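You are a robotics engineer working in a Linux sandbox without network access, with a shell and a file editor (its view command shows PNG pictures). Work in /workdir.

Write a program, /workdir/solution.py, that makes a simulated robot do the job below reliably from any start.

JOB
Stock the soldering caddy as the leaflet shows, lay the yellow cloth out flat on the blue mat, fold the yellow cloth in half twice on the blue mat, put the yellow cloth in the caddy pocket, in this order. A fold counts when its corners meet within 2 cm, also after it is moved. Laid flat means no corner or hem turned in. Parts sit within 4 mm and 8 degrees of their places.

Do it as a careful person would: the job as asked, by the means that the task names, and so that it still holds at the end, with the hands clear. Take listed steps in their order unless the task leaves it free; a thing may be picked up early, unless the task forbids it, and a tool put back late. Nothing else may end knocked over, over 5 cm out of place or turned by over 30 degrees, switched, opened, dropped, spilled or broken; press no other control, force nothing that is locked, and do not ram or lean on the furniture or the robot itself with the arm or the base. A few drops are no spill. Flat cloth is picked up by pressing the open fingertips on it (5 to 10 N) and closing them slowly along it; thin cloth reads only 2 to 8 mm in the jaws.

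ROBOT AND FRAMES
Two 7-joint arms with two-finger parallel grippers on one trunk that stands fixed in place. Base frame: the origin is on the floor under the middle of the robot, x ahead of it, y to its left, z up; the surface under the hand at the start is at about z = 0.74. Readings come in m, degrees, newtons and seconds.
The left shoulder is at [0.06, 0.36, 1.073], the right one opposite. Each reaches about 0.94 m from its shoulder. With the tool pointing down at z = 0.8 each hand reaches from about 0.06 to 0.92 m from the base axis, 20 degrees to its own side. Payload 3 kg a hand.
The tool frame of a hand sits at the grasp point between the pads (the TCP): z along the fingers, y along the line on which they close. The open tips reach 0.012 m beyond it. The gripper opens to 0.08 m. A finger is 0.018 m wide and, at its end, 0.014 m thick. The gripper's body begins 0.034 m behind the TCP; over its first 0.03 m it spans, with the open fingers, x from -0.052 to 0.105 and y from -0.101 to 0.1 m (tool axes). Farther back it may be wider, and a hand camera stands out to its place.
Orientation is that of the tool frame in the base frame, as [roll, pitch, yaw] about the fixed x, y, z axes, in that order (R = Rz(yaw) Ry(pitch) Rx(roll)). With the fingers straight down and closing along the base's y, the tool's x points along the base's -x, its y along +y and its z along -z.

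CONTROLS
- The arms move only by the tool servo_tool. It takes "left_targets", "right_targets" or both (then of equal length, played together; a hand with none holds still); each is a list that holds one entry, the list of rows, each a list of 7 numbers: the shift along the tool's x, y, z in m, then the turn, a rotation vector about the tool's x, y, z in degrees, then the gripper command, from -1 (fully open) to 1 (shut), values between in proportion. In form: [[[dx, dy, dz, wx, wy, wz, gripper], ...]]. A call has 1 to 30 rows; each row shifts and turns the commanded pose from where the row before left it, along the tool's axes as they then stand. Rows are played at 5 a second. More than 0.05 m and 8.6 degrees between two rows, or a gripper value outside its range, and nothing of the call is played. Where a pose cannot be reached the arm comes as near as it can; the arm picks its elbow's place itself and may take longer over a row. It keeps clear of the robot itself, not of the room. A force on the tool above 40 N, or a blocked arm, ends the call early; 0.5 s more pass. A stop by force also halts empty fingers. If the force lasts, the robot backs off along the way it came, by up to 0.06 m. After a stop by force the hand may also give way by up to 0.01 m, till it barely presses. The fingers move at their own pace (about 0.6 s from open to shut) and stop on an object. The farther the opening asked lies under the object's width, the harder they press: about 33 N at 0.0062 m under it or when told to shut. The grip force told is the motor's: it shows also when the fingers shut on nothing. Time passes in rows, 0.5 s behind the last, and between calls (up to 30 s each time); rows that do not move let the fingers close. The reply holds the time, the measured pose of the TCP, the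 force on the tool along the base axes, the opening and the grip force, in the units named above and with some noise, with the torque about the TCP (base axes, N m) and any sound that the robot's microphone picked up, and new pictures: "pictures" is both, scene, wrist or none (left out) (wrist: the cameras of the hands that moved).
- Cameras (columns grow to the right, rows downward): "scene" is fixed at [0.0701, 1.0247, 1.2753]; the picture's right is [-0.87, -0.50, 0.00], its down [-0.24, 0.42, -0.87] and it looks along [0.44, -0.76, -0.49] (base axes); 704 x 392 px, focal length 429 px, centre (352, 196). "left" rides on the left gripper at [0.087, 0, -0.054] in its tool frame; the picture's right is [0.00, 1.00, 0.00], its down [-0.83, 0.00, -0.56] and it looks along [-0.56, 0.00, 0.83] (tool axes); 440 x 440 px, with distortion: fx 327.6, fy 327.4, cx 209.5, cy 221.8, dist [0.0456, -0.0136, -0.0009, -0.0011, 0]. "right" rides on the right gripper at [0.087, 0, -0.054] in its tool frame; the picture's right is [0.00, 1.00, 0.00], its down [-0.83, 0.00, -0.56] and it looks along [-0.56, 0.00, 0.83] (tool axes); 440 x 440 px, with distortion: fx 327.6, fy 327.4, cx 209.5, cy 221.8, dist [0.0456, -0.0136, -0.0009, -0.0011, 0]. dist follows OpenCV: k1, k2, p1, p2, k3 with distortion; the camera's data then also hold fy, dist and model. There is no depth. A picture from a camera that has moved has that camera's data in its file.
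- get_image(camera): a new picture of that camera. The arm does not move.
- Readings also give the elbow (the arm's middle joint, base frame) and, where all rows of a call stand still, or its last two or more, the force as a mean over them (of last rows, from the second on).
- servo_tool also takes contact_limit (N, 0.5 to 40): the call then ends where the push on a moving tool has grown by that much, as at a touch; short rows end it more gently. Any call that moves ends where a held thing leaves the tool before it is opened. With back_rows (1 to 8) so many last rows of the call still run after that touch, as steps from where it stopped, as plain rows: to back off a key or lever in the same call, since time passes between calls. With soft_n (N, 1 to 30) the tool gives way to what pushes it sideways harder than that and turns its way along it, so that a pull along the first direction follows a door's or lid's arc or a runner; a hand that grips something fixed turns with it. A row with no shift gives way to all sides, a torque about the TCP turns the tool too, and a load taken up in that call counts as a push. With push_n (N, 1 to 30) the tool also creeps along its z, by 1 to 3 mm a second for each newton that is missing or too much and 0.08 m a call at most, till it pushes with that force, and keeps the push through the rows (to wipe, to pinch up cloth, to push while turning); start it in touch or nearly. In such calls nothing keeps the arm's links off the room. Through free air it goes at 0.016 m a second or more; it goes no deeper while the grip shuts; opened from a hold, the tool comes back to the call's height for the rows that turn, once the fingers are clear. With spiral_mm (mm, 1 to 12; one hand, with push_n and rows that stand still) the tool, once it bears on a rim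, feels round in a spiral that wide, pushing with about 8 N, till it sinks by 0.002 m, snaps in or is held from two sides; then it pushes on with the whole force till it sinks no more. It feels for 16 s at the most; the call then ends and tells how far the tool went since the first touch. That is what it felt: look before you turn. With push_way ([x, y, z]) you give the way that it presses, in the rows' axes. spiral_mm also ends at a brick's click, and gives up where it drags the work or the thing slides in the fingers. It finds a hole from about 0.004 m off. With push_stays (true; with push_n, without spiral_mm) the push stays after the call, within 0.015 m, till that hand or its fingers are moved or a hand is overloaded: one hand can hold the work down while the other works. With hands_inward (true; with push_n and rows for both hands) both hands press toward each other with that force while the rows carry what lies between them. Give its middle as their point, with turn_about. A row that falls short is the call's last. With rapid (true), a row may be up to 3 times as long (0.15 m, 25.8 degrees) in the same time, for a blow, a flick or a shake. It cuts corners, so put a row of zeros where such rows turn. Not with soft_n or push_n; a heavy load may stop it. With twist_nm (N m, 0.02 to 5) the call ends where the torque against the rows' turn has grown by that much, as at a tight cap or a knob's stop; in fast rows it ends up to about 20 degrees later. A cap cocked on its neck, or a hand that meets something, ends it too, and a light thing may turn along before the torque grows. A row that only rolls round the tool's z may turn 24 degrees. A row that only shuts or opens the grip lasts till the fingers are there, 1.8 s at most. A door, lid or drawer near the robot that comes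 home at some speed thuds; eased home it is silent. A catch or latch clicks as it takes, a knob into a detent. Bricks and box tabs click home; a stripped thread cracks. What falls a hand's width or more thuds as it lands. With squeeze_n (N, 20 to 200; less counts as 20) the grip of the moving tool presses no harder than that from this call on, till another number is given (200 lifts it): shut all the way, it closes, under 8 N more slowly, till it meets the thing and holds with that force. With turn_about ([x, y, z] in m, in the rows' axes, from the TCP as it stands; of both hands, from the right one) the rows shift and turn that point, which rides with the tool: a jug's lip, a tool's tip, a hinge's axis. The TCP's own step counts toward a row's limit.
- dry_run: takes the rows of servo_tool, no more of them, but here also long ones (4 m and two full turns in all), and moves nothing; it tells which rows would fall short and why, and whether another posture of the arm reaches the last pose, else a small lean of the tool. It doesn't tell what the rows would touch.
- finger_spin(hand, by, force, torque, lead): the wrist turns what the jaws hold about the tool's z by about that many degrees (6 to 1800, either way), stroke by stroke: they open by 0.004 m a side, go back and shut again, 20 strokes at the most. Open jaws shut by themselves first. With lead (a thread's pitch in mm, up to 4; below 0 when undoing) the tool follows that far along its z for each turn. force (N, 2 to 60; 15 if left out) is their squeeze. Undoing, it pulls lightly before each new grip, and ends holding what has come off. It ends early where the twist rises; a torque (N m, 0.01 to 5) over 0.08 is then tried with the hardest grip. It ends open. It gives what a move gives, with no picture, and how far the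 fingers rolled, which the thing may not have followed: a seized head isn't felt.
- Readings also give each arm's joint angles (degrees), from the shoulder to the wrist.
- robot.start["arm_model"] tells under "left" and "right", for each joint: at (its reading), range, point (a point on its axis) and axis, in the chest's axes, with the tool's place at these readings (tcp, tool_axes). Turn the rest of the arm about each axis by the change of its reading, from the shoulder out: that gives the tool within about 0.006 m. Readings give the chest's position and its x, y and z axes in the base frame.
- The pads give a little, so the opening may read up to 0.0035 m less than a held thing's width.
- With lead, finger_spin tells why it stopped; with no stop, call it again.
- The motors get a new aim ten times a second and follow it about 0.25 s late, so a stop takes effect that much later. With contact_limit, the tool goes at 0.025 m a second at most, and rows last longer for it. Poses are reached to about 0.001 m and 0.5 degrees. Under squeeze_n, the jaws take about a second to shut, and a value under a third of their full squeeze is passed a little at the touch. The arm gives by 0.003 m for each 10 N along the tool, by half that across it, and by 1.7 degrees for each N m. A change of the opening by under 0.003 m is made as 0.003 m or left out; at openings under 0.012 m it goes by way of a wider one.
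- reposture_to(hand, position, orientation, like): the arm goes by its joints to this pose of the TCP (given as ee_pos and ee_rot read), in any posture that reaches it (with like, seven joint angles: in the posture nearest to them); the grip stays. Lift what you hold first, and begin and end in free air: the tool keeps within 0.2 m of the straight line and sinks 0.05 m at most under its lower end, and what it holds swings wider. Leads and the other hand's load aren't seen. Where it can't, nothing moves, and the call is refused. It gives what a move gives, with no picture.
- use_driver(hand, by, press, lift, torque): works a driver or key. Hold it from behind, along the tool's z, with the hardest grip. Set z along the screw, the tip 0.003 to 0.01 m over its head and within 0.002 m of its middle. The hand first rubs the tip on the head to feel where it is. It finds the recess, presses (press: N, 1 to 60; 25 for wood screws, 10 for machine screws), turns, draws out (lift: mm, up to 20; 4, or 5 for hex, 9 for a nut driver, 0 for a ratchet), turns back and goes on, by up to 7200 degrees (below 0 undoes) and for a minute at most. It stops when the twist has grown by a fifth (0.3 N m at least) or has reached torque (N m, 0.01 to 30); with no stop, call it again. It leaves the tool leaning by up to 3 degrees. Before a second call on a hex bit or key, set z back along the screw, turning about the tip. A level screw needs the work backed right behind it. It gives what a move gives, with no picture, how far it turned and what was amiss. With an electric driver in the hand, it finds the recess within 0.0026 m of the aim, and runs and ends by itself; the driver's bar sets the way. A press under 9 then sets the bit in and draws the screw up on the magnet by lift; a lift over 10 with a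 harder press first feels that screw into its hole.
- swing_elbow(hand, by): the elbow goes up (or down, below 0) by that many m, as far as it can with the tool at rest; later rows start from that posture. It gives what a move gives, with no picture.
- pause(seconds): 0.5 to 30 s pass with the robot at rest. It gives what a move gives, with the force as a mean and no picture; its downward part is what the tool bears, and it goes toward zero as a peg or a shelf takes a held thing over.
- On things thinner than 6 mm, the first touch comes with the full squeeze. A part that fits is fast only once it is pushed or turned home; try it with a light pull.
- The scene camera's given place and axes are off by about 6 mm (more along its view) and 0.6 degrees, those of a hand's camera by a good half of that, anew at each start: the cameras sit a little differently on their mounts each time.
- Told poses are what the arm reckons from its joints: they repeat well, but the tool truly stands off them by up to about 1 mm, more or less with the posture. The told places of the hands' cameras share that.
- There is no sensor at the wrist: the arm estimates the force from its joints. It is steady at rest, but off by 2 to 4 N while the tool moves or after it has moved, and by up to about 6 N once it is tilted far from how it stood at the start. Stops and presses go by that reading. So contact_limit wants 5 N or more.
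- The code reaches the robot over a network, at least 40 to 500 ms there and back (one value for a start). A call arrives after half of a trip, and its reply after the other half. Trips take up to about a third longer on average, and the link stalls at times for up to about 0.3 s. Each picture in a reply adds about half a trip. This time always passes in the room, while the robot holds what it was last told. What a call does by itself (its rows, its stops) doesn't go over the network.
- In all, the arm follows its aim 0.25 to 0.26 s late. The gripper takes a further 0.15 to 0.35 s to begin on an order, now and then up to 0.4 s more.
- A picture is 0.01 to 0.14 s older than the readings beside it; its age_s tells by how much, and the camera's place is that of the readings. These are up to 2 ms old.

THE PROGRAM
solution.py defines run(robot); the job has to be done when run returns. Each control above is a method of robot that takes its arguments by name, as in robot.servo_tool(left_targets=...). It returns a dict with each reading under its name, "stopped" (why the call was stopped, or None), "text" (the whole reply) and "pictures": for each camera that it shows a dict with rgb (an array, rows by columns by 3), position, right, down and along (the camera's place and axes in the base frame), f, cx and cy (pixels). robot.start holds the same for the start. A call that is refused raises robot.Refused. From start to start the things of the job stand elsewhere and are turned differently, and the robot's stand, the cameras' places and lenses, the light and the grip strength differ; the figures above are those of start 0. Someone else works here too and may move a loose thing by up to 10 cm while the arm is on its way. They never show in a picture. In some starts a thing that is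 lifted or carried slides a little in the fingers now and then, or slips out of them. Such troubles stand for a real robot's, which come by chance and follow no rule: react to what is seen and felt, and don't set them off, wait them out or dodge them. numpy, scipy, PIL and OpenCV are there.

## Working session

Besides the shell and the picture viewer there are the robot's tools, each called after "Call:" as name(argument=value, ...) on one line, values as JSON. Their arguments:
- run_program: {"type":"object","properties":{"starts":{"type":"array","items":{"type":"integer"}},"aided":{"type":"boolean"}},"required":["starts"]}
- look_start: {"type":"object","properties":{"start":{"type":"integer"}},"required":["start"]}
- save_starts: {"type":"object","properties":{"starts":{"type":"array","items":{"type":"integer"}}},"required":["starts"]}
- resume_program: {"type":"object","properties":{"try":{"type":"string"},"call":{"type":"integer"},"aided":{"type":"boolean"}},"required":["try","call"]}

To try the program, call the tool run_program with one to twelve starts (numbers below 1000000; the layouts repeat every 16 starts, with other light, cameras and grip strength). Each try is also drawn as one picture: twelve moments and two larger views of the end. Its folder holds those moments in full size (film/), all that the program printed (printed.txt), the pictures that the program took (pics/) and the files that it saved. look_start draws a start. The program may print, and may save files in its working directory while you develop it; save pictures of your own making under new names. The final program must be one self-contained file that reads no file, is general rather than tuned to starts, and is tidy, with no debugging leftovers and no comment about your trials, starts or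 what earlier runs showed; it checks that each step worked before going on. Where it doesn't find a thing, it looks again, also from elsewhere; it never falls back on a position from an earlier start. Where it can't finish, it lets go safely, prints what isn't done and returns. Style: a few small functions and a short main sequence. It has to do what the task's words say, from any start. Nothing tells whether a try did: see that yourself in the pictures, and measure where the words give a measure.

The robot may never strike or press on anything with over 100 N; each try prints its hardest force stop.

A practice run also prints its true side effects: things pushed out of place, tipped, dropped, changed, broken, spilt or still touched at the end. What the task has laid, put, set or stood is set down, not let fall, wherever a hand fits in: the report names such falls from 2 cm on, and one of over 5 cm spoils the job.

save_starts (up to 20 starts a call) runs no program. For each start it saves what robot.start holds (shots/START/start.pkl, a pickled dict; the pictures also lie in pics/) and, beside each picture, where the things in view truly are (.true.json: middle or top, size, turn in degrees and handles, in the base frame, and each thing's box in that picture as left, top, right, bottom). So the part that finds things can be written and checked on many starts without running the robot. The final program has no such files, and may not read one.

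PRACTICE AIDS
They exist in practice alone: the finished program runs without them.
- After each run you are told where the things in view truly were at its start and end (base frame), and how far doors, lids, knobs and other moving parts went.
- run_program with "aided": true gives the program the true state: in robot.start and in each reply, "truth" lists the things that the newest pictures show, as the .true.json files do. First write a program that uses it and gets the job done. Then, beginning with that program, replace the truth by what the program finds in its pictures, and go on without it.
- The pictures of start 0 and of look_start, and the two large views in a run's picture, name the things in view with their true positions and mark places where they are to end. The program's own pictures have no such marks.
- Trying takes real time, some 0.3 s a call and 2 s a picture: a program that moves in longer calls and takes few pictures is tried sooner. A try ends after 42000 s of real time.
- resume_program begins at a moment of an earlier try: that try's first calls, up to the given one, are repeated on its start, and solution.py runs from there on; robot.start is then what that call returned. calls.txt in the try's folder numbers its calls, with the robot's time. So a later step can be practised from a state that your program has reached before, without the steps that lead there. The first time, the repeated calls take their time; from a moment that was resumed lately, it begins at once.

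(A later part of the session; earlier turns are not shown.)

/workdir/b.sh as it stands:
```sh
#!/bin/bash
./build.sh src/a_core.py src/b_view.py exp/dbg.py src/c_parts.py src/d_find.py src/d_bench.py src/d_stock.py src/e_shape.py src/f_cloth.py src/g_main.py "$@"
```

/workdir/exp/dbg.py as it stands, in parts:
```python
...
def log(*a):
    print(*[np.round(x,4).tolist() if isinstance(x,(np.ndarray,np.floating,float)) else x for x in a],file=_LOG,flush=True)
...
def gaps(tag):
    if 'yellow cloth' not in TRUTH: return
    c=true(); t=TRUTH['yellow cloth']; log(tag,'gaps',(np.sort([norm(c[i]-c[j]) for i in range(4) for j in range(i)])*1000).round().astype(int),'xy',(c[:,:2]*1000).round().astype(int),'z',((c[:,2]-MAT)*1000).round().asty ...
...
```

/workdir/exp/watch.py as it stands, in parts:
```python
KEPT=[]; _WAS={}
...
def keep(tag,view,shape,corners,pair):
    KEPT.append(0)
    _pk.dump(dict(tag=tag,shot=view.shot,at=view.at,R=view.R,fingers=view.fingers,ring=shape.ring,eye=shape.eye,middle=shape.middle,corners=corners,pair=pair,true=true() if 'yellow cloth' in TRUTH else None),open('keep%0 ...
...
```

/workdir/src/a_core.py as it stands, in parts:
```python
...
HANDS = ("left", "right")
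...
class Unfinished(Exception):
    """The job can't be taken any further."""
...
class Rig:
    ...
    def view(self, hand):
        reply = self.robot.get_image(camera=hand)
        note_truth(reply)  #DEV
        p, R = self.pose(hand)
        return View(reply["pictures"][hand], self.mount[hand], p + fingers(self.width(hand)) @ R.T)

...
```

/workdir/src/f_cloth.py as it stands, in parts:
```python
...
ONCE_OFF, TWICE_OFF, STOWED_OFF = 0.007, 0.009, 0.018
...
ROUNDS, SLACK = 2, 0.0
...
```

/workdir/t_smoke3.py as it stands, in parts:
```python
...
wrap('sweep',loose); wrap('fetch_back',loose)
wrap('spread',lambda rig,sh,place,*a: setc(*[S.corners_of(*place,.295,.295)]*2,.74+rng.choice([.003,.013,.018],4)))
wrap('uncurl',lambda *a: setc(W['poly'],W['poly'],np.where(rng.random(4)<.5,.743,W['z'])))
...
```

```bash
cd /workdir; cat > exp/e30.py <<'EOF'
PICS='none'; T_END=2000; WALL=3400; STOCK=0; ROUNDS=1; SLACK=.007; ONCE_OFF=.010; TWICE_OFF=.016
_say,_pocket=say,into_pocket
def say(rig,tag,hands=HANDS):
    _say(rig,tag,hands)
    if tag.startswith('slid back'): keep('slid',rig.view('left'),LAST[0],None,None); log('SLID',len(KEPT)); gaps('slid')
LAST=[0]; _look2=look_at_cloth
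def look_at_cloth(*a):
    LAST[0]=_look2(*a); return LAST[0]
def into_pocket(rig,bench,place):
    ok=_pocket(rig,bench,place); log('RESULT',ok,rig.now['t'])
    if rig.now['t']>T_END-400 or _time.time()-_T0>WALL-700: raise Unfinished('enough')
    return False
EOF
sed -i 's/lambda rig,sh,place,\*a: setc(\*\[S.corners_of(\*place,/lambda rig,sh,place,*a: setc(*[S.corners_of(*place[0],/' t_smoke3.py
./b.sh exp/watch.py exp/e30.py; for s in 640 644 646; do timeout 300 python3 t_smoke3.py $s 2>&1 | tail -8 | cut -c1-400; done
```

```text
2114 solution.py
UNFINISHED enough
640 195 502.7 {'look_at_cloth': [70, 61, 4], 'sweep': [33, 311, 187], 'spread': [42, 106, 4], 'corner_heights': [169, 353, 72], 'uncurl': [23, 127, 27], 'pinch_up': [57, 78, 47], 'drape': [42, 78, 4], 'take_stack': [48, 61, 43], 'lay_in_pocket': [3, 60, 31], 'fetch_back': [33, 128, 29]}
HEIGHTS 2 [16, 10, 12, 12] true [18, 13, 13, 13] t 92.3
HEIGHTS 4 [16, 1, 1, 12] true [18, 3, 3, 13] t 132.0
  gate 0.0014 [-0.0004, 0.0009, 0.0008, 0.0003] [0.0165, 0.001, 0.001, 0.012] 0.007 0.05700000002980232
HEIGHTS 11 [12, 12, 11, 16] true [13, 13, 13, 18] t 342.1
HEIGHTS 13 [12, 2, 11, 1] true [13, 3, 13, 3] t 381.8
  gate 0.0014 [0.001, 0.0009, 0.0008, 0.0011] [0.012, 0.0025, 0.011, 0.001] 0.007 0.05700000002980232
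HEIGHTS 13 [2, 2, 0, 1] true [3, 3, 3, 3] t 416.1
  gate 0.0015 [0.0005, 0.0008, 0.0017, 0.0012] [0.0015, 0.0015, 0.0005, 0.001] 0.007 0.007
  KEPT OFF [0.6028, -0.1647, 0.7966] [-0.02, 0.0, 0.006]
  KEPT OFF [0.6173, -0.1761, 0.782] [-0.02, 0.0, 0.006]
  KEPT OFF [0.6076, -0.1802, 0.7811] [-0.005, 0.0, 0.0015]
  KEPT OFF [0.618, -0.1844, 0.7743] [-0.005, 0.0, 0.0015]
  KEPT OFF [0.6283, -0.1885, 0.7674] [-0.005, 0.0, 0.0015]
  KEPT OFF [0.6386, -0.1927, 0.7605] [-0.01, 0.0, 0.003]
UNFINISHED enough
646 201 512.5 {'look_at_cloth': [65, 61, 10], 'sweep': [25, 312, 160], 'spread': [56, 126, 4], 'corner_heights': [195, 301, 67], 'uncurl': [32, 119, 26], 'pinch_up': [28, 78, 33], 'drape': [12, 74, 5], 'take_stack': [86, 61, 52], 'lay_in_pocket': [3, 60, 43], 'fetch_back': [25, 123, 70]}
HEIGHTS 2 [12, 12, 16, 12] true [13, 13, 18, 13] t 92.5
HEIGHTS 4 [2, 2, 16, 2] true [3, 3, 18, 3] t 147.6
  gate 0.0013 [0.0003, 0.0007, 0.0004, 0.0006] [0.0015, 0.0015, 0.016, 0.0015] 0.007 0.026000000536441803
HEIGHTS 11 [12, 2, 12, 16] true [13, 3, 13, 18] t 353.3
HEIGHTS 13 [0, 2, 10, 1] true [3, 3, 13, 3] t 392.6
  gate 0.0014 [0.0013, 0.0004, 0.0014, 0.0] [0.0005, 0.002, 0.0105, 0.001] 0.007 0.026000000536441803
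```

Call:
run_program(starts=[764,765,766,767,768,769,770,771,772,773,774,775], aided=true)

```text
start 764: the program ran to its end; ended at 1513 s after 597 calls; force stops 1, the hardest at 51 N; side effects: none; picture: runs/050_start764/film.png
truly, at the start (base frame, m): cleaner bottle middle [0.518, 0.394, 0.796], turned 92.0 degrees; flux bottle middle [0.674, 0.236, 0.76], turned 77.0 degrees; solder paste jar middle [0.454, 0.368, 0.772], turned 30.0 degrees; solder tube middle [0.339, 0.251, 0.779], turned -178.0 degrees; tip tinner pot middle [0.448, 0.439, 0.763], turned -122.0 degrees; solder mask bottle middle [0.303, 0.368, 0.752], turned 90.0 degrees; swab box middle [0.357, 0.487, 0.752], turned -13.0 degrees; braid box middle [0.391, 0.32, 0.776], turned -90.0 degrees; yellow cloth middle [0.419, -0.246, 0.758], its own corners [[0.525, -0.221, 0.741], [0.464, -0.294, 0.741], [0.392, -0.264, 0.741], [0.363, -0.153, 0.741]], 29% lying open; blue mat top [0.695, 0.095, 0.74], turned 90.0 degrees; caddy pocket top [0.485, 0.041, 0.754], turned -90.0 degrees; caddy leaflet middle [0.8, 0.062, 0.873], turned -90.0 degrees; soldering caddy middle [0.485, 0.104, 0.761], turned -90.0 degrees; caddy board middle [0.485, 0.17, 0.75], turned -90.0 degrees
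truly, at the end (base frame, m): cleaner bottle middle [0.518, 0.394, 0.796], turned 92.0 degrees; flux bottle middle [0.674, 0.236, 0.76], turned 77.0 degrees; solder paste jar middle [0.454, 0.368, 0.772], turned 30.0 degrees; solder tube middle [0.339, 0.251, 0.779], turned -178.0 degrees; tip tinner pot middle [0.448, 0.439, 0.763], turned -122.0 degrees; solder mask bottle middle [0.303, 0.368, 0.752], turned 90.0 degrees; swab box middle [0.357, 0.487, 0.752], turned -13.0 degrees; braid box middle [0.391, 0.32, 0.776], turned -90.0 degrees; yellow cloth middle [0.484, 0.035, 0.761], its own corners [[0.558, 0.103, 0.764], [0.527, 0.107, 0.756], [0.561, 0.103, 0.756], [0.565, 0.095, 0.755]], 27% lying open; blue mat top [0.695, 0.095, 0.74], turned 90.0 degrees; caddy pocket top [0.485, 0.041, 0.754], turned -90.0 degrees; soldering caddy middle [0.485, 0.104, 0.761], turned -90.0 degrees; caddy board middle [0.485, 0.17, 0.75], turned -90.0 degrees; caddy leaflet middle [0.8, 0.062, 0.873], turned -90.0 degrees
truly, parts that move: brown carton left bottom flap turns from 90 (shut) to 0 (open) degrees: 0 at the start, 0 to 0 on the way, 0 at the end; brown carton left wall turns from 90 (shut) to 0 (open) degrees: 2 at the start, 2 to 2 on the way, 2 at the end; brown carton front bottom flap turns from 90 (shut) to 0 (open) degrees: 0 at the start, 0 to 0 on the way, 0 at the end; brown carton left top flap turns from 90 (shut) to 0 (open) degrees: 0 at the start, 0 to 0 on the way, 0 at the end
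UNFINISHED enough

start 765: the program ran to its end; ended at 1698 s after 614 calls; force stops 2, the hardest at 51 N; side effects: none; picture: runs/050_start765/film.png
truly, at the start (base frame, m): cleaner bottle middle [0.745, 0.404, 0.76], turned 88.0 degrees; flux bottle middle [0.685, 0.239, 0.78], turned 94.0 degrees; solder paste jar middle [0.537, 0.326, 0.772], turned -156.0 degrees; solder tube middle [0.42, 0.435, 0.779], turned 99.0 degrees; tip tinner pot middle [0.505, 0.386, 0.767], turned -90.0 degrees; solder mask bottle middle [0.614, 0.414, 0.786], turned 162.0 degrees; swab box middle [0.432, 0.38, 0.788], turned -47.0 degrees; braid box middle [0.441, 0.32, 0.776], turned -90.0 degrees; yellow cloth middle [0.567, -0.191, 0.759], its own corners [[0.673, -0.178, 0.741], [0.602, -0.247, 0.741], [0.518, -0.182, 0.741], [0.623, -0.124, 0.755]], 27% lying open; blue mat top [0.745, 0.095, 0.74], turned 90.0 degrees; caddy pocket top [0.535, 0.041, 0.754], turned -90.0 degrees; soldering caddy middle [0.535, 0.104, 0.761], turned -90.0 degrees; caddy board middle [0.535, 0.17, 0.75], turned -90.0 degrees; caddy leaflet middle [0.871, 0.167, 0.873], turned -91.0 degrees
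truly, at the end (base frame, m): cleaner bottle middle [0.745, 0.404, 0.76], turned 88.0 degrees; flux bottle middle [0.685, 0.239, 0.78], turned 94.0 degrees; solder paste jar middle [0.537, 0.326, 0.772], turned -156.0 degrees; solder tube middle [0.42, 0.435, 0.779], turned 99.0 degrees; tip tinner pot middle [0.505, 0.386, 0.767], turned -90.0 degrees; solder mask bottle middle [0.614, 0.414, 0.786], turned 162.0 degrees; swab box middle [0.432, 0.38, 0.788], turned -47.0 degrees; braid box middle [0.441, 0.32, 0.776], turned -90.0 degrees; yellow cloth middle [0.538, -0.283, 0.743], its own corners [[0.397, -0.167, 0.741], [0.424, -0.421, 0.752], [0.689, -0.417, 0.755], [0.66, -0.135, 0.75]], 94% lying open; blue mat top [0.745, 0.095, 0.74], turned 90.0 degrees; caddy pocket top [0.535, 0.041, 0.754], turned -90.0 degrees; logger box middle [0.475, -0.61, 0.76], turned -87.0 degrees; servo box middle [0.635, -0.61, 0.757], turned -87.0 degrees; brown carton left bottom flap middle [0.435, -0.77, 0.748], turned to 0.0 degrees (shut 90.0, open 0.0); soldering caddy middle [0.535, 0.104, 0.761], turned -90.0 degrees; caddy board middle [0.535, 0.17, 0.75], turned -90.0 degrees
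truly, parts that move: brown carton left bottom flap turns from 90 (shut) to 0 (open) degrees: 0 at the start, 0 to 0 on the way, 0 at the end; brown carton left wall turns from 90 (shut) to 0 (open) degrees: 2 at the start, 2 to 2 on the way, 2 at the end; brown carton left top flap turns from 90 (shut) to 0 (open) degrees: 0 at the start, 0 to 0 on the way, 0 at the end
UNFINISHED time

start 766: the program ran to its end; ended at 1350 s after 564 calls; force stops 1, the hardest at 51 N; side effects: none; picture: runs/050_start766/film.png
truly, at the start (base frame, m): cleaner bottle middle [0.376, 0.403, 0.796], turned -142.0 degrees; flux bottle middle [0.642, 0.275, 0.78], turned 120.0 degrees; solder paste jar middle [0.519, 0.438, 0.762], turned 63.0 degrees; solder tube middle [0.448, 0.368, 0.789], turned -150.0 degrees; tip tinner pot middle [0.452, 0.418, 0.767], turned 3.0 degrees; solder mask bottle middle [0.494, 0.3, 0.786], turned -26.0 degrees; swab box middle [0.516, 0.369, 0.788], turned -131.0 degrees; braid box middle [0.384, 0.342, 0.776], turned -2.0 degrees; yellow cloth middle [0.504, -0.246, 0.759], its own corners [[0.6, -0.208, 0.745], [0.559, -0.28, 0.741], [0.42, -0.276, 0.741], [0.468, -0.162, 0.753]], 25% lying open; blue mat top [0.695, 0.095, 0.74], turned 90.0 degrees; caddy pocket top [0.485, 0.041, 0.754], turned -90.0 degrees; soldering caddy middle [0.485, 0.104, 0.761], turned -90.0 degrees; caddy board middle [0.485, 0.17, 0.75], turned -90.0 degrees; caddy leaflet middle [0.809, 0.184, 0.873], turned -88.0 degrees
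truly, at the end (base frame, m): cleaner bottle middle [0.376, 0.403, 0.796], turned -142.0 degrees; flux bottle middle [0.642, 0.275, 0.78], turned 120.0 degrees; solder paste jar middle [0.519, 0.438, 0.762], turned 63.0 degrees; solder tube middle [0.448, 0.368, 0.789], turned -150.0 degrees; tip tinner pot middle [0.452, 0.418, 0.767], turned 3.0 degrees; solder mask bottle middle [0.494, 0.3, 0.786], turned -26.0 degrees; swab box middle [0.516, 0.369, 0.788], turned -131.0 degrees; braid box middle [0.384, 0.342, 0.776], turned -2.0 degrees; yellow cloth middle [0.651, -0.327, 0.753], its own corners [[0.657, -0.21, 0.743], [0.702, -0.285, 0.749], [0.677, -0.323, 0.751], [0.657, -0.216, 0.741]], 33% lying open; blue mat top [0.695, 0.095, 0.74], turned 90.0 degrees; caddy pocket top [0.485, 0.041, 0.754], turned -90.0 degrees; soldering caddy middle [0.485, 0.104, 0.761], turned -90.0 degrees; caddy board middle [0.485, 0.17, 0.75], turned -90.0 degrees; caddy leaflet middle [0.809, 0.184, 0.873], turned -88.0 degrees; servo box middle [0.585, -0.61, 0.757], turned -87.0 degrees
truly, parts that move: brown carton left wall turns from 90 (shut) to 0 (open) degrees: 2 at the start, 2 to 2 on the way, 2 at the end; brown carton left top flap turns from 90 (shut) to 0 (open) degrees: 0 at the start, 0 to 0 on the way, 0 at the end; brown carton front top flap turns from 90 (shut) to 0 (open) degrees: 0 at the start, 0 to 0 on the way, 0 at the end; brown carton left bottom flap turns from 90 (shut) to 0 (open) degrees: 0 at the start, 0 to 0 on the way, 0 at the end
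UNFINISHED enough

start 767: the program ran to its end; ended at 1581 s after 579 calls; force stops 2, the hardest at 70 N; side effects: none; picture: runs/050_start767/film.png
truly, at the start (base frame, m): cleaner bottle middle [0.528, 0.49, 0.76], turned -178.0 degrees; flux bottle middle [0.613, 0.294, 0.78], turned -179.0 degrees; solder paste jar middle [0.462, 0.368, 0.772], turned -2.0 degrees; solder tube middle [0.469, 0.32, 0.789], turned -90.0 degrees; tip tinner pot middle [0.405, 0.386, 0.767], turned -90.0 degrees; solder mask bottle middle [0.252, 0.348, 0.752], turned 90.0 degrees; swab box middle [0.3, 0.476, 0.752], turned 47.0 degrees; braid box middle [0.341, 0.32, 0.776], turned -90.0 degrees; yellow cloth middle [0.385, -0.214, 0.756], its own corners [[0.502, -0.205, 0.743], [0.434, -0.26, 0.741], [0.289, -0.224, 0.741], [0.328, -0.104, 0.741]], 31% lying open; blue mat top [0.645, 0.095, 0.74], turned 90.0 degrees; caddy pocket top [0.435, 0.041, 0.754], turned -90.0 degrees; soldering caddy middle [0.435, 0.104, 0.761], turned -90.0 degrees; caddy board middle [0.435, 0.17, 0.75], turned -90.0 degrees; caddy leaflet middle [0.758, 0.181, 0.873], turned -86.0 degrees
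truly, at the end (base frame, m): solder mask bottle middle [0.252, 0.348, 0.752], turned 90.0 degrees; swab box middle [0.3, 0.476, 0.752], turned 47.0 degrees; braid box middle [0.341, 0.32, 0.776], turned -90.0 degrees; yellow cloth middle [0.541, -0.275, 0.743], its own corners [[0.41, -0.42, 0.741], [0.4, -0.141, 0.757], [0.684, -0.125, 0.747], [0.674, -0.406, 0.75]], 94% lying open; caddy pocket top [0.435, 0.041, 0.754], turned -90.0 degrees; logger box middle [0.375, -0.61, 0.76], turned -87.0 degrees; servo box middle [0.535, -0.61, 0.757], turned -87.0 degrees; soldering caddy middle [0.435, 0.104, 0.761], turned -90.0 degrees; caddy board middle [0.435, 0.17, 0.75], turned -90.0 degrees; brown carton left wall middle [0.415, -0.77, 0.748], turned to 2.0 degrees (shut 90.0, open 0.0); brown carton left bottom flap middle [0.335, -0.77, 0.748], turned to 0.0 degrees (shut 90.0, open 0.0); brown carton left top flap middle [0.495, -0.77, 0.748], turned to 0.0 degrees (shut 90.0, open 0.0); brown carton middle [0.415, -0.805, 0.742], turned -90.0 degrees; brown carton front top flap middle [0.499, -0.805, 0.742], turned to 0.0 degrees (shut 90.0, open 0.0)
truly, parts that move: brown carton left wall turns from 90 (shut) to 0 (open) degrees: 2 at the start, 2 to 2 on the way, 2 at the end; brown carton left top flap turns from 90 (shut) to 0 (open) degrees: 0 at the start, 0 to 0 on the way, 0 at the end; brown carton left bottom flap turns from 90 (shut) to 0 (open) degrees: 0 at the start, 0 to 0 on the way, 0 at the end; brown carton front top flap turns from 90 (shut) to 0 (open) degrees: 0 at the start, 0 to 0 on the way, 0 at the end
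UNFINISHED time

start 768: the program ran to its end; ended at 1584 s after 631 calls; force stops 1, the hardest at 47 N; side effects: none; picture: runs/050_start768/film.png
truly, at the start (base frame, m): cleaner bottle middle [0.698, 0.386, 0.796], turned -94.0 degrees; flux bottle middle [0.765, 0.28, 0.78], turned 41.0 degrees; solder paste jar middle [0.619, 0.386, 0.772], turned -90.0 degrees; solder tube middle [0.535, 0.329, 0.789], turned -87.0 degrees; tip tinner pot middle [0.555, 0.386, 0.767], turned -90.0 degrees; solder mask bottle middle [0.407, 0.283, 0.752], turned 90.0 degrees; swab box middle [0.486, 0.417, 0.788], turned 84.0 degrees; braid box middle [0.491, 0.32, 0.776], turned -90.0 degrees; yellow cloth middle [0.544, -0.3, 0.756], its own corners [[0.636, -0.247, 0.742], [0.601, -0.327, 0.741], [0.504, -0.332, 0.741], [0.467, -0.223, 0.741]], 32% lying open; blue mat top [0.795, 0.095, 0.74], turned 90.0 degrees; caddy pocket top [0.585, 0.041, 0.754], turned -90.0 degrees; soldering caddy middle [0.585, 0.104, 0.761], turned -90.0 degrees; caddy board middle [0.585, 0.17, 0.75], turned -90.0 degrees; caddy leaflet middle [0.909, -0.014, 0.873], turned -92.0 degrees
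truly, at the end (base frame, m): cleaner bottle middle [0.698, 0.386, 0.796], turned -94.0 degrees; flux bottle middle [0.765, 0.28, 0.78], turned 41.0 degrees; solder paste jar middle [0.619, 0.386, 0.772], turned -90.0 degrees; solder tube middle [0.535, 0.329, 0.789], turned -87.0 degrees; tip tinner pot middle [0.555, 0.386, 0.767], turned -90.0 degrees; solder mask bottle middle [0.407, 0.283, 0.752], turned 90.0 degrees; swab box middle [0.486, 0.417, 0.788], turned 83.0 degrees; braid box middle [0.491, 0.32, 0.776], turned -90.0 degrees; yellow cloth middle [0.543, -0.366, 0.746], its own corners [[0.583, -0.545, 0.754], [0.521, -0.306, 0.759], [0.521, -0.17, 0.747], [0.676, -0.37, 0.763]], 62% lying open; blue mat top [0.795, 0.095, 0.74], turned 90.0 degrees; caddy pocket top [0.585, 0.041, 0.754], turned -90.0 degrees; logger box middle [0.525, -0.61, 0.76], turned -87.0 degrees; servo box middle [0.685, -0.61, 0.757], turned -87.0 degrees; brown carton left wall middle [0.565, -0.77, 0.748], turned to 2.0 degrees (shut 90.0, open 0.0); brown carton left top flap middle [0.645, -0.77, 0.748], turned to 0.0 degrees (shut 90.0, open 0.0); brown carton middle [0.565, -0.805, 0.742], turned -90.0 degrees
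truly, parts that move: brown carton left top flap turns from 90 (shut) to 0 (open) degrees: 0 at the start, 0 to 0 on the way, 0 at the end; brown carton back wall turns from 90 (shut) to 0 (open) degrees: 178 at the start, 178 to 178 on the way, 178 at the end; brown carton left bottom flap turns from 90 (shut) to 0 (open) degrees: 0 at the start, 0 to 0 on the way, 0 at the end; brown carton left wall turns from 90 (shut) to 0 (open) degrees: 2 at the start, 2 to 2 on the way, 2 at the end; brown carton front top flap turns from 90 (shut) to 0 (open) degrees: 0 at the start, 0 to 0 on the way, 0 at the end
UNFINISHED time

start 769: the program ran to its end; ended at 1805 s after 720 calls; force stops 0; side effects: none; picture: runs/050_start769/film.png
truly, at the start (base frame, m): cleaner bottle middle [0.62, 0.485, 0.796], turned 93.0 degrees; flux bottle middle [0.615, 0.404, 0.79], turned -68.0 degrees; solder paste jar middle [0.519, 0.408, 0.772], turned -145.0 degrees; solder tube middle [0.556, 0.461, 0.789], turned -54.0 degrees; tip tinner pot middle [0.533, 0.529, 0.765], turned -121.0 degrees; solder mask bottle middle [0.408, 0.534, 0.776], turned 127.0 degrees; swab box middle [0.638, 0.538, 0.778], turned 165.0 degrees; braid box middle [0.36, 0.431, 0.749], turned -52.0 degrees; yellow cloth middle [0.592, -0.141, 0.757], its own corners [[0.702, -0.122, 0.744], [0.647, -0.193, 0.741], [0.547, -0.156, 0.741], [0.551, -0.037, 0.741]], 28% lying open; blue mat top [0.745, 0.195, 0.74], turned 90.0 degrees; caddy pocket top [0.535, 0.141, 0.754], turned -90.0 degrees; soldering caddy middle [0.535, 0.204, 0.761], turned -90.0 degrees; caddy board middle [0.535, 0.27, 0.75], turned -90.0 degrees
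truly, at the end (base frame, m): cleaner bottle middle [0.62, 0.485, 0.796], turned 93.0 degrees; flux bottle middle [0.615, 0.404, 0.79], turned -68.0 degrees; solder paste jar middle [0.519, 0.408, 0.772], turned -145.0 degrees; solder tube middle [0.556, 0.461, 0.789], turned -54.0 degrees; tip tinner pot middle [0.533, 0.529, 0.765], turned -121.0 degrees; solder mask bottle middle [0.408, 0.534, 0.776], turned 127.0 degrees; swab box middle [0.638, 0.538, 0.778], turned 165.0 degrees; braid box middle [0.36, 0.431, 0.749], turned -52.0 degrees; yellow cloth middle [0.503, -0.188, 0.742], its own corners [[0.417, -0.352, 0.741], [0.344, -0.095, 0.747], [0.606, -0.01, 0.745], [0.678, -0.295, 0.742]], 93% lying open; blue mat top [0.745, 0.195, 0.74], turned 90.0 degrees; caddy pocket top [0.535, 0.141, 0.754], turned -90.0 degrees; logger box middle [0.475, -0.51, 0.76], turned -87.0 degrees; servo box middle [0.635, -0.51, 0.757], turned -87.0 degrees; brown carton left bottom flap middle [0.435, -0.67, 0.748], turned to 0.0 degrees (shut 90.0, open 0.0); brown carton left wall middle [0.515, -0.67, 0.748], turned to 2.0 degrees (shut 90.0, open 0.0); brown carton middle [0.515, -0.705, 0.742], turned -90.0 degrees
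truly, parts that move: brown carton left bottom flap turns from 90 (shut) to 0 (open) degrees: 0 at the start, 0 to 0 on the way, 0 at the end; brown carton back bottom flap turns from 90 (shut) to 0 (open) degrees: 0 at the start, 0 to 0 on the way, 0 at the end; brown carton left wall turns from 90 (shut) to 0 (open) degrees: 2 at the start, 2 to 2 on the way, 2 at the end; brown carton left top flap turns from 90 (shut) to 0 (open) degrees: 0 at the start, 0 to 0 on the way, 0 at the end; brown carton front bottom flap turns from 90 (shut) to 0 (open) degrees: 0 at the start, 0 to 0 on the way, 0 at the end
UNFINISHED time

start 770: the program ran to its end; ended at 1792 s after 688 calls; force stops 0; side effects: none; picture: runs/050_start770/film.png
truly, at the start (base frame, m): cleaner bottle middle [0.662, 0.561, 0.796], turned 57.0 degrees; flux bottle middle [0.697, 0.436, 0.78], turned -139.0 degrees; solder paste jar middle [0.571, 0.524, 0.772], turned -102.0 degrees; solder tube middle [0.462, 0.589, 0.779], turned 14.0 degrees; tip tinner pot middle [0.505, 0.536, 0.767], turned -90.0 degrees; solder mask bottle middle [0.591, 0.586, 0.776], turned 178.0 degrees; swab box middle [0.417, 0.637, 0.752], turned 169.0 degrees; braid box middle [0.359, 0.456, 0.749], turned 122.0 degrees; yellow cloth middle [0.565, -0.079, 0.758], its own corners [[0.669, -0.064, 0.745], [0.614, -0.122, 0.741], [0.529, -0.101, 0.741], [0.509, 0.001, 0.741]], 29% lying open; blue mat top [0.745, 0.245, 0.74], turned 90.0 degrees; caddy pocket top [0.535, 0.191, 0.754], turned -90.0 degrees; soldering caddy middle [0.535, 0.254, 0.761], turned -90.0 degrees; caddy board middle [0.535, 0.32, 0.75], turned -90.0 degrees; caddy leaflet middle [0.862, 0.331, 0.873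], turned -91.0 degrees
truly, at the end (base frame, m): cleaner bottle middle [0.662, 0.561, 0.796], turned 57.0 degrees; flux bottle middle [0.697, 0.436, 0.78], turned -139.0 degrees; solder paste jar middle [0.571, 0.524, 0.772], turned -102.0 degrees; solder tube middle [0.462, 0.589, 0.779], turned 14.0 degrees; tip tinner pot middle [0.505, 0.536, 0.767], turned -90.0 degrees; solder mask bottle middle [0.591, 0.586, 0.776], turned 178.0 degrees; swab box middle [0.417, 0.637, 0.752], turned 169.0 degrees; braid box middle [0.359, 0.456, 0.749], turned 122.0 degrees; yellow cloth middle [0.538, 0.189, 0.758], its own corners [[0.608, 0.261, 0.756], [0.6, 0.258, 0.755], [0.607, 0.256, 0.771], [0.609, 0.256, 0.77]], 26% lying open; blue mat top [0.745, 0.245, 0.74], turned 90.0 degrees; caddy pocket top [0.535, 0.191, 0.754], turned -90.0 degrees; soldering caddy middle [0.535, 0.254, 0.761], turned -90.0 degrees; caddy board middle [0.535, 0.32, 0.75], turned -90.0 degrees; caddy leaflet middle [0.862, 0.331, 0.873], turned -91.0 degrees
truly, parts that move: brown carton left bottom flap turns from 90 (shut) to 0 (open) degrees: 0 at the start, 0 to 0 on the way, 0 at the end; brown carton left wall turns from 90 (shut) to 0 (open) degrees: 2 at the start, 2 to 2 on the way, 2 at the end; brown carton back bottom flap turns from 90 (shut) to 0 (open) degrees: 0 at the start, 0 to 0 on the way, 0 at the end; brown carton back wall turns from 90 (shut) to 0 (open) degrees: 178 at the start, 178 to 178 on the way, 178 at the end; brown carton left top flap turns from 90 (shut) to 0 (open) degrees: 0 at the start, 0 to 0 on the way, 0 at the end
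UNFINISHED enough

start 771: the program ran to its end; ended at 1338 s after 527 calls; force stops 1, the hardest at 50 N; side effects: none; picture: runs/050_start771/film.png
truly, at the start (base frame, m): cleaner bottle middle [0.581, 0.386, 0.796], turned -90.0 degrees; flux bottle middle [0.676, 0.287, 0.754], turned 89.0 degrees; solder paste jar middle [0.514, 0.46, 0.757], turned 4.0 degrees; solder tube middle [0.579, 0.439, 0.779], turned 136.0 degrees; tip tinner pot middle [0.454, 0.431, 0.764], turned -66.0 degrees; solder mask bottle middle [0.436, 0.347, 0.786], turned -58.0 degrees; swab box middle [0.502, 0.327, 0.788], turned 70.0 degrees; braid box middle [0.372, 0.38, 0.776], turned -116.0 degrees; yellow cloth middle [0.447, -0.254, 0.762], its own corners [[0.544, -0.235, 0.741], [0.485, -0.3, 0.741], [0.408, -0.291, 0.741], [0.458, -0.149, 0.76]], 22% lying open; blue mat top [0.695, 0.095, 0.74], turned 90.0 degrees; caddy pocket top [0.485, 0.041, 0.754], turned -90.0 degrees; caddy leaflet middle [0.793, -0.002, 0.873], turned -83.0 degrees; soldering caddy middle [0.485, 0.104, 0.761], turned -90.0 degrees; caddy board middle [0.485, 0.17, 0.75], turned -90.0 degrees
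truly, at the end (base frame, m): cleaner bottle middle [0.581, 0.386, 0.796], turned -90.0 degrees; flux bottle middle [0.676, 0.287, 0.754], turned 89.0 degrees; solder paste jar middle [0.514, 0.46, 0.757], turned 4.0 degrees; solder tube middle [0.579, 0.439, 0.779], turned 136.0 degrees; tip tinner pot middle [0.454, 0.431, 0.764], turned -66.0 degrees; solder mask bottle middle [0.436, 0.347, 0.786], turned -58.0 degrees; swab box middle [0.502, 0.327, 0.788], turned 70.0 degrees; braid box middle [0.372, 0.38, 0.776], turned -116.0 degrees; yellow cloth middle [0.491, 0.044, 0.76], its own corners [[0.554, 0.104, 0.755], [0.563, 0.115, 0.758], [0.563, 0.109, 0.76], [0.558, 0.108, 0.771]], 26% lying open; blue mat top [0.695, 0.095, 0.74], turned 90.0 degrees; caddy pocket top [0.485, 0.041, 0.754], turned -90.0 degrees; soldering caddy middle [0.485, 0.104, 0.761], turned -90.0 degrees; caddy board middle [0.485, 0.17, 0.75], turned -90.0 degrees; caddy leaflet middle [0.793, -0.002, 0.873], turned -83.0 degrees
truly, parts that move: brown carton left bottom flap turns from 90 (shut) to 0 (open) degrees: 0 at the start, 0 to 0 on the way, 0 at the end; brown carton left wall turns from 90 (shut) to 0 (open) degrees: 2 at the start, 2 to 2 on the way, 2 at the end; brown carton left top flap turns from 90 (shut) to 0 (open) degrees: 0 at the start, 0 to 0 on the way, 0 at the end
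UNFINISHED enough

start 772: the program ran to its end; ended at 1429 s after 585 calls; force stops 0; side effects: none; picture: runs/050_start772/film.png
truly, at the start (base frame, m): cleaner bottle middle [0.535, 0.547, 0.76], turned -11.0 degrees; flux bottle middle [0.585, 0.339, 0.78], turned -31.0 degrees; solder paste jar middle [0.469, 0.436, 0.772], turned -90.0 degrees; solder tube middle [0.492, 0.521, 0.75], turned 180.0 degrees; tip tinner pot middle [0.376, 0.491, 0.762], turned 155.0 degrees; solder mask bottle middle [0.308, 0.431, 0.786], turned -23.0 degrees; swab box middle [0.26, 0.533, 0.761], turned -48.0 degrees; braid box middle [0.28, 0.377, 0.772], turned 175.0 degrees; yellow cloth middle [0.441, -0.191, 0.756], its own corners [[0.527, -0.11, 0.743], [0.511, -0.207, 0.741], [0.411, -0.235, 0.741], [0.356, -0.118, 0.751]], 32% lying open; blue mat top [0.645, 0.145, 0.74], turned 90.0 degrees; soldering caddy middle [0.435, 0.154, 0.761], turned -90.0 degrees; caddy board middle [0.435, 0.22, 0.75], turned -90.0 degrees; caddy leaflet middle [0.772, 0.101, 0.873], turned -106.0 degrees
truly, at the end (base frame, m): cleaner bottle middle [0.535, 0.547, 0.76], turned -11.0 degrees; flux bottle middle [0.585, 0.339, 0.78], turned -31.0 degrees; solder paste jar middle [0.469, 0.436, 0.772], turned -90.0 degrees; solder tube middle [0.492, 0.521, 0.75], turned 180.0 degrees; tip tinner pot middle [0.376, 0.491, 0.762], turned 155.0 degrees; solder mask bottle middle [0.308, 0.431, 0.786], turned -23.0 degrees; swab box middle [0.26, 0.533, 0.761], turned -48.0 degrees; braid box middle [0.28, 0.377, 0.772], turned 175.0 degrees; yellow cloth middle [0.437, 0.085, 0.759], its own corners [[0.511, 0.153, 0.769], [0.512, 0.147, 0.758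], [0.506, 0.144, 0.755], [0.501, 0.141, 0.761]], 26% lying open; blue mat top [0.645, 0.145, 0.74], turned 90.0 degrees; caddy pocket top [0.435, 0.091, 0.754], turned -90.0 degrees; soldering caddy middle [0.435, 0.154, 0.761], turned -90.0 degrees; caddy board middle [0.435, 0.22, 0.75], turned -90.0 degrees; caddy leaflet middle [0.772, 0.101, 0.873], turned -106.0 degrees
truly, parts that move: brown carton left wall turns from 90 (shut) to 0 (open) degrees: 2 at the start, 2 to 2 on the way, 2 at the end; brown carton left top flap turns from 90 (shut) to 0 (open) degrees: 0 at the start, 0 to 0 on the way, 0 at the end; brown carton left bottom flap turns from 90 (shut) to 0 (open) degrees: 0 at the start, 0 to 0 on the way, 0 at the end; brown carton front bottom flap turns from 90 (shut) to 0 (open) degrees: 0 at the start, 0 to 0 on the way, 0 at the end; brown carton front top flap turns from 90 (shut) to 0 (open) degrees: 0 at the start, 0 to 0 on the way, 0 at the end
UNFINISHED enough

start 773: the program ran to its end; ended at 1459 s after 484 calls; force stops 0; side effects: none; picture: runs/050_start773/film.png
truly, at the start (base frame, m): cleaner bottle middle [0.585, 0.415, 0.796], turned -73.0 degrees; flux bottle middle [0.634, 0.287, 0.78], turned 59.0 degrees; solder paste jar middle [0.483, 0.384, 0.772], turned -107.0 degrees; solder tube middle [0.386, 0.319, 0.789], turned -96.0 degrees; tip tinner pot middle [0.334, 0.278, 0.763], turned -179.0 degrees; solder mask bottle middle [0.54, 0.324, 0.786], turned -116.0 degrees; swab box middle [0.38, 0.496, 0.761], turned 19.0 degrees; braid box middle [0.356, 0.384, 0.776], turned -178.0 degrees; yellow cloth middle [0.423, -0.243, 0.759], its own corners [[0.526, -0.217, 0.741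], [0.47, -0.289, 0.741], [0.378, -0.267, 0.741], [0.434, -0.158, 0.785]], 27% lying open; blue mat top [0.695, 0.095, 0.74], turned 90.0 degrees; caddy pocket top [0.485, 0.041, 0.754], turned -90.0 degrees; soldering caddy middle [0.485, 0.104, 0.761], turned -90.0 degrees; caddy board middle [0.485, 0.17, 0.75], turned -90.0 degrees; caddy leaflet middle [0.821, 0.151, 0.873], turned -99.0 degrees
truly, at the end (base frame, m): cleaner bottle middle [0.585, 0.415, 0.796], turned -73.0 degrees; flux bottle middle [0.634, 0.287, 0.78], turned 59.0 degrees; solder paste jar middle [0.483, 0.384, 0.772], turned -107.0 degrees; solder tube middle [0.386, 0.319, 0.789], turned -96.0 degrees; tip tinner pot middle [0.334, 0.278, 0.763], turned -179.0 degrees; solder mask bottle middle [0.54, 0.324, 0.786], turned -116.0 degrees; swab box middle [0.38, 0.496, 0.761], turned 19.0 degrees; braid box middle [0.356, 0.384, 0.776], turned -178.0 degrees; yellow cloth middle [0.596, -0.3, 0.753], its own corners [[0.705, -0.155, 0.749], [0.574, -0.313, 0.757], [0.573, -0.493, 0.741], [0.546, -0.241, 0.758]], 40% lying open; blue mat top [0.695, 0.095, 0.74], turned 90.0 degrees; caddy pocket top [0.485, 0.041, 0.754], turned -90.0 degrees; servo box middle [0.585, -0.61, 0.757], turned -87.0 degrees; soldering caddy middle [0.485, 0.104, 0.761], turned -90.0 degrees; caddy board middle [0.485, 0.17, 0.75], turned -90.0 degrees; brown carton left top flap middle [0.545, -0.77, 0.748], turned to 0.0 degrees (shut 90.0, open 0.0); screen box middle [0.645, -0.78, 0.755], turned -87.0 degrees
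truly, parts that move: brown carton left bottom flap turns from 90 (shut) to 0 (open) degrees: 0 at the start, 0 to 0 on the way, 0 at the end; brown carton left wall turns from 90 (shut) to 0 (open) degrees: 2 at the start, 2 to 2 on the way, 2 at the end; brown carton left top flap turns from 90 (shut) to 0 (open) degrees: 0 at the start, 0 to 0 on the way, 0 at the end
UNFINISHED the cloth could not be laid flat

start 774: the program ran to its end; ended at 1375 s after 507 calls; force stops 9, the hardest at 90 N; side effects: none; picture: runs/050_start774/film.png
truly, at the start (base frame, m): cleaner bottle middle [0.717, 0.423, 0.76], turned -42.0 degrees; flux bottle middle [0.688, 0.24, 0.78], turned 131.0 degrees; solder paste jar middle [0.372, 0.405, 0.757], turned -141.0 degrees; solder tube middle [0.61, 0.346, 0.789], turned 146.0 degrees; tip tinner pot middle [0.572, 0.274, 0.767], turned 154.0 degrees; solder mask bottle middle [0.484, 0.261, 0.786], turned -13.0 degrees; swab box middle [0.529, 0.35, 0.788], turned -70.0 degrees; braid box middle [0.476, 0.35, 0.776], turned -70.0 degrees; yellow cloth middle [0.498, -0.24, 0.76], its own corners [[0.6, -0.232, 0.742], [0.534, -0.287, 0.741], [0.444, -0.23, 0.741], [0.542, -0.165, 0.749]], 24% lying open; blue mat top [0.745, 0.045, 0.74], turned 90.0 degrees; caddy pocket top [0.535, -0.009, 0.754], turned -90.0 degrees; soldering caddy middle [0.535, 0.054, 0.761], turned -90.0 degrees; caddy board middle [0.535, 0.12, 0.75], turned -90.0 degrees; caddy leaflet middle [0.87, 0.01, 0.873], turned -92.0 degrees
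truly, at the end (base frame, m): cleaner bottle middle [0.717, 0.423, 0.76], turned -42.0 degrees; flux bottle middle [0.688, 0.24, 0.78], turned 131.0 degrees; solder paste jar middle [0.372, 0.405, 0.757], turned -141.0 degrees; solder tube middle [0.61, 0.346, 0.789], turned 146.0 degrees; tip tinner pot middle [0.572, 0.274, 0.767], turned 154.0 degrees; solder mask bottle middle [0.484, 0.261, 0.786], turned -13.0 degrees; swab box middle [0.529, 0.35, 0.788], turned -70.0 degrees; braid box middle [0.476, 0.35, 0.776], turned -70.0 degrees; yellow cloth middle [0.481, -0.402, 0.747], its own corners [[0.545, -0.523, 0.741], [0.501, -0.421, 0.757], [0.394, -0.228, 0.741], [0.628, -0.345, 0.741]], 52% lying open; caddy pocket top [0.535, -0.009, 0.754], turned -90.0 degrees; servo box middle [0.635, -0.66, 0.757], turned -87.0 degrees; soldering caddy middle [0.535, 0.054, 0.761], turned -90.0 degrees; caddy board middle [0.535, 0.12, 0.75], turned -90.0 degrees
UNFINISHED time

start 775: the program ran to its end; ended at 1459 s after 502 calls; force stops 0; side effects: none; picture: runs/050_start775/film.png
truly, at the start (base frame, m): cleaner bottle middle [0.609, 0.383, 0.796], turned 0.0 degrees; flux bottle middle [0.635, 0.264, 0.78], turned -74.0 degrees; solder paste jar middle [0.462, 0.419, 0.772], turned -36.0 degrees; solder tube middle [0.504, 0.303, 0.789], turned 1.0 degrees; tip tinner pot middle [0.452, 0.328, 0.767], turned -155.0 degrees; solder mask bottle middle [0.296, 0.262, 0.752], turned 92.0 degrees; swab box middle [0.401, 0.405, 0.788], turned 99.0 degrees; braid box middle [0.37, 0.355, 0.776], turned -12.0 degrees; yellow cloth middle [0.539, -0.231, 0.759], its own corners [[0.642, -0.227, 0.755], [0.581, -0.289, 0.741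], [0.487, -0.235, 0.741], [0.551, -0.141, 0.741]], 25% lying open; blue mat top [0.695, 0.095, 0.74], turned 90.0 degrees; caddy pocket top [0.485, 0.041, 0.754], turned -90.0 degrees; caddy leaflet middle [0.812, 0.01, 0.873], turned -83.0 degrees; soldering caddy middle [0.485, 0.104, 0.761], turned -90.0 degrees; caddy board middle [0.485, 0.17, 0.75], turned -90.0 degrees
truly, at the end (base frame, m): solder tube middle [0.504, 0.303, 0.789], turned 1.0 degrees; tip tinner pot middle [0.452, 0.328, 0.767], turned -155.0 degrees; solder mask bottle middle [0.296, 0.262, 0.752], turned 92.0 degrees; swab box middle [0.401, 0.405, 0.788], turned 99.0 degrees; braid box middle [0.37, 0.355, 0.776], turned -12.0 degrees; yellow cloth middle [0.578, -0.315, 0.744], its own corners [[0.39, -0.291, 0.756], [0.575, -0.499, 0.747], [0.781, -0.317, 0.741], [0.579, -0.135, 0.757]], 89% lying open; caddy pocket top [0.485, 0.041, 0.754], turned -90.0 degrees; logger box middle [0.425, -0.61, 0.76], turned -87.0 degrees; servo box middle [0.585, -0.61, 0.757], turned -87.0 degrees; brown carton left wall middle [0.465, -0.77, 0.748], turned to 2.0 degrees (shut 90.0, open 0.0); brown carton left bottom flap middle [0.385, -0.77, 0.748], turned to 0.0 degrees (shut 90.0, open 0.0); brown carton left top flap middle [0.545, -0.77, 0.748], turned to 0.0 degrees (shut 90.0, open 0.0); brown carton middle [0.465, -0.805, 0.742], turned -90.0 degrees; brown carton front top flap middle [0.549, -0.805, 0.742], turned to 0.0 degrees (shut 90.0, open 0.0); screen box middle [0.645, -0.78, 0.755], turned -87.0 degrees
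truly, parts that move: brown carton left bottom flap turns from 90 (shut) to 0 (open) degrees: 0 at the start, 0 to 0 on the way, 0 at the end; brown carton left wall turns from 90 (shut) to 0 (open) degrees: 2 at the start, 2 to 2 on the way, 2 at the end; brown carton left top flap turns from 90 (shut) to 0 (open) degrees: 0 at the start, 0 to 0 on the way, 0 at the end; brown carton front top flap turns from 90 (shut) to 0 (open) degrees: 0 at the start, 0 to 0 on the way, 0 at the end
UNFINISHED the cloth could not be laid flat
```

```bash
cd /workdir; python3 ld.py 050 764 765 766 767 768 769 770 771 772 773 774 775 | cut -c1-220 | head -150
```

```text
== 764Traceback (most recent call last):
  File "/workdir/ld.py", line 13, in <module>
    elif l.startswith('  gate'): out+=' G'+','.join('%.0f'%(1000*float(x)) for x in l.split()[1:])+'\n  '
                                           ~~~~~~~~^^^^^^^^^^^^^^^^^^^^^^^^^^^^^^^^^^^^^^^^^^^^^^^
  File "/workdir/ld.py", line 13, in <genexpr>
    elif l.startswith('  gate'): out+=' G'+','.join('%.0f'%(1000*float(x)) for x in l.split()[1:])+'\n  '
                                                                 ~~~~~^^^
ValueError: could not convert string to float: '[0.0073,'
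```

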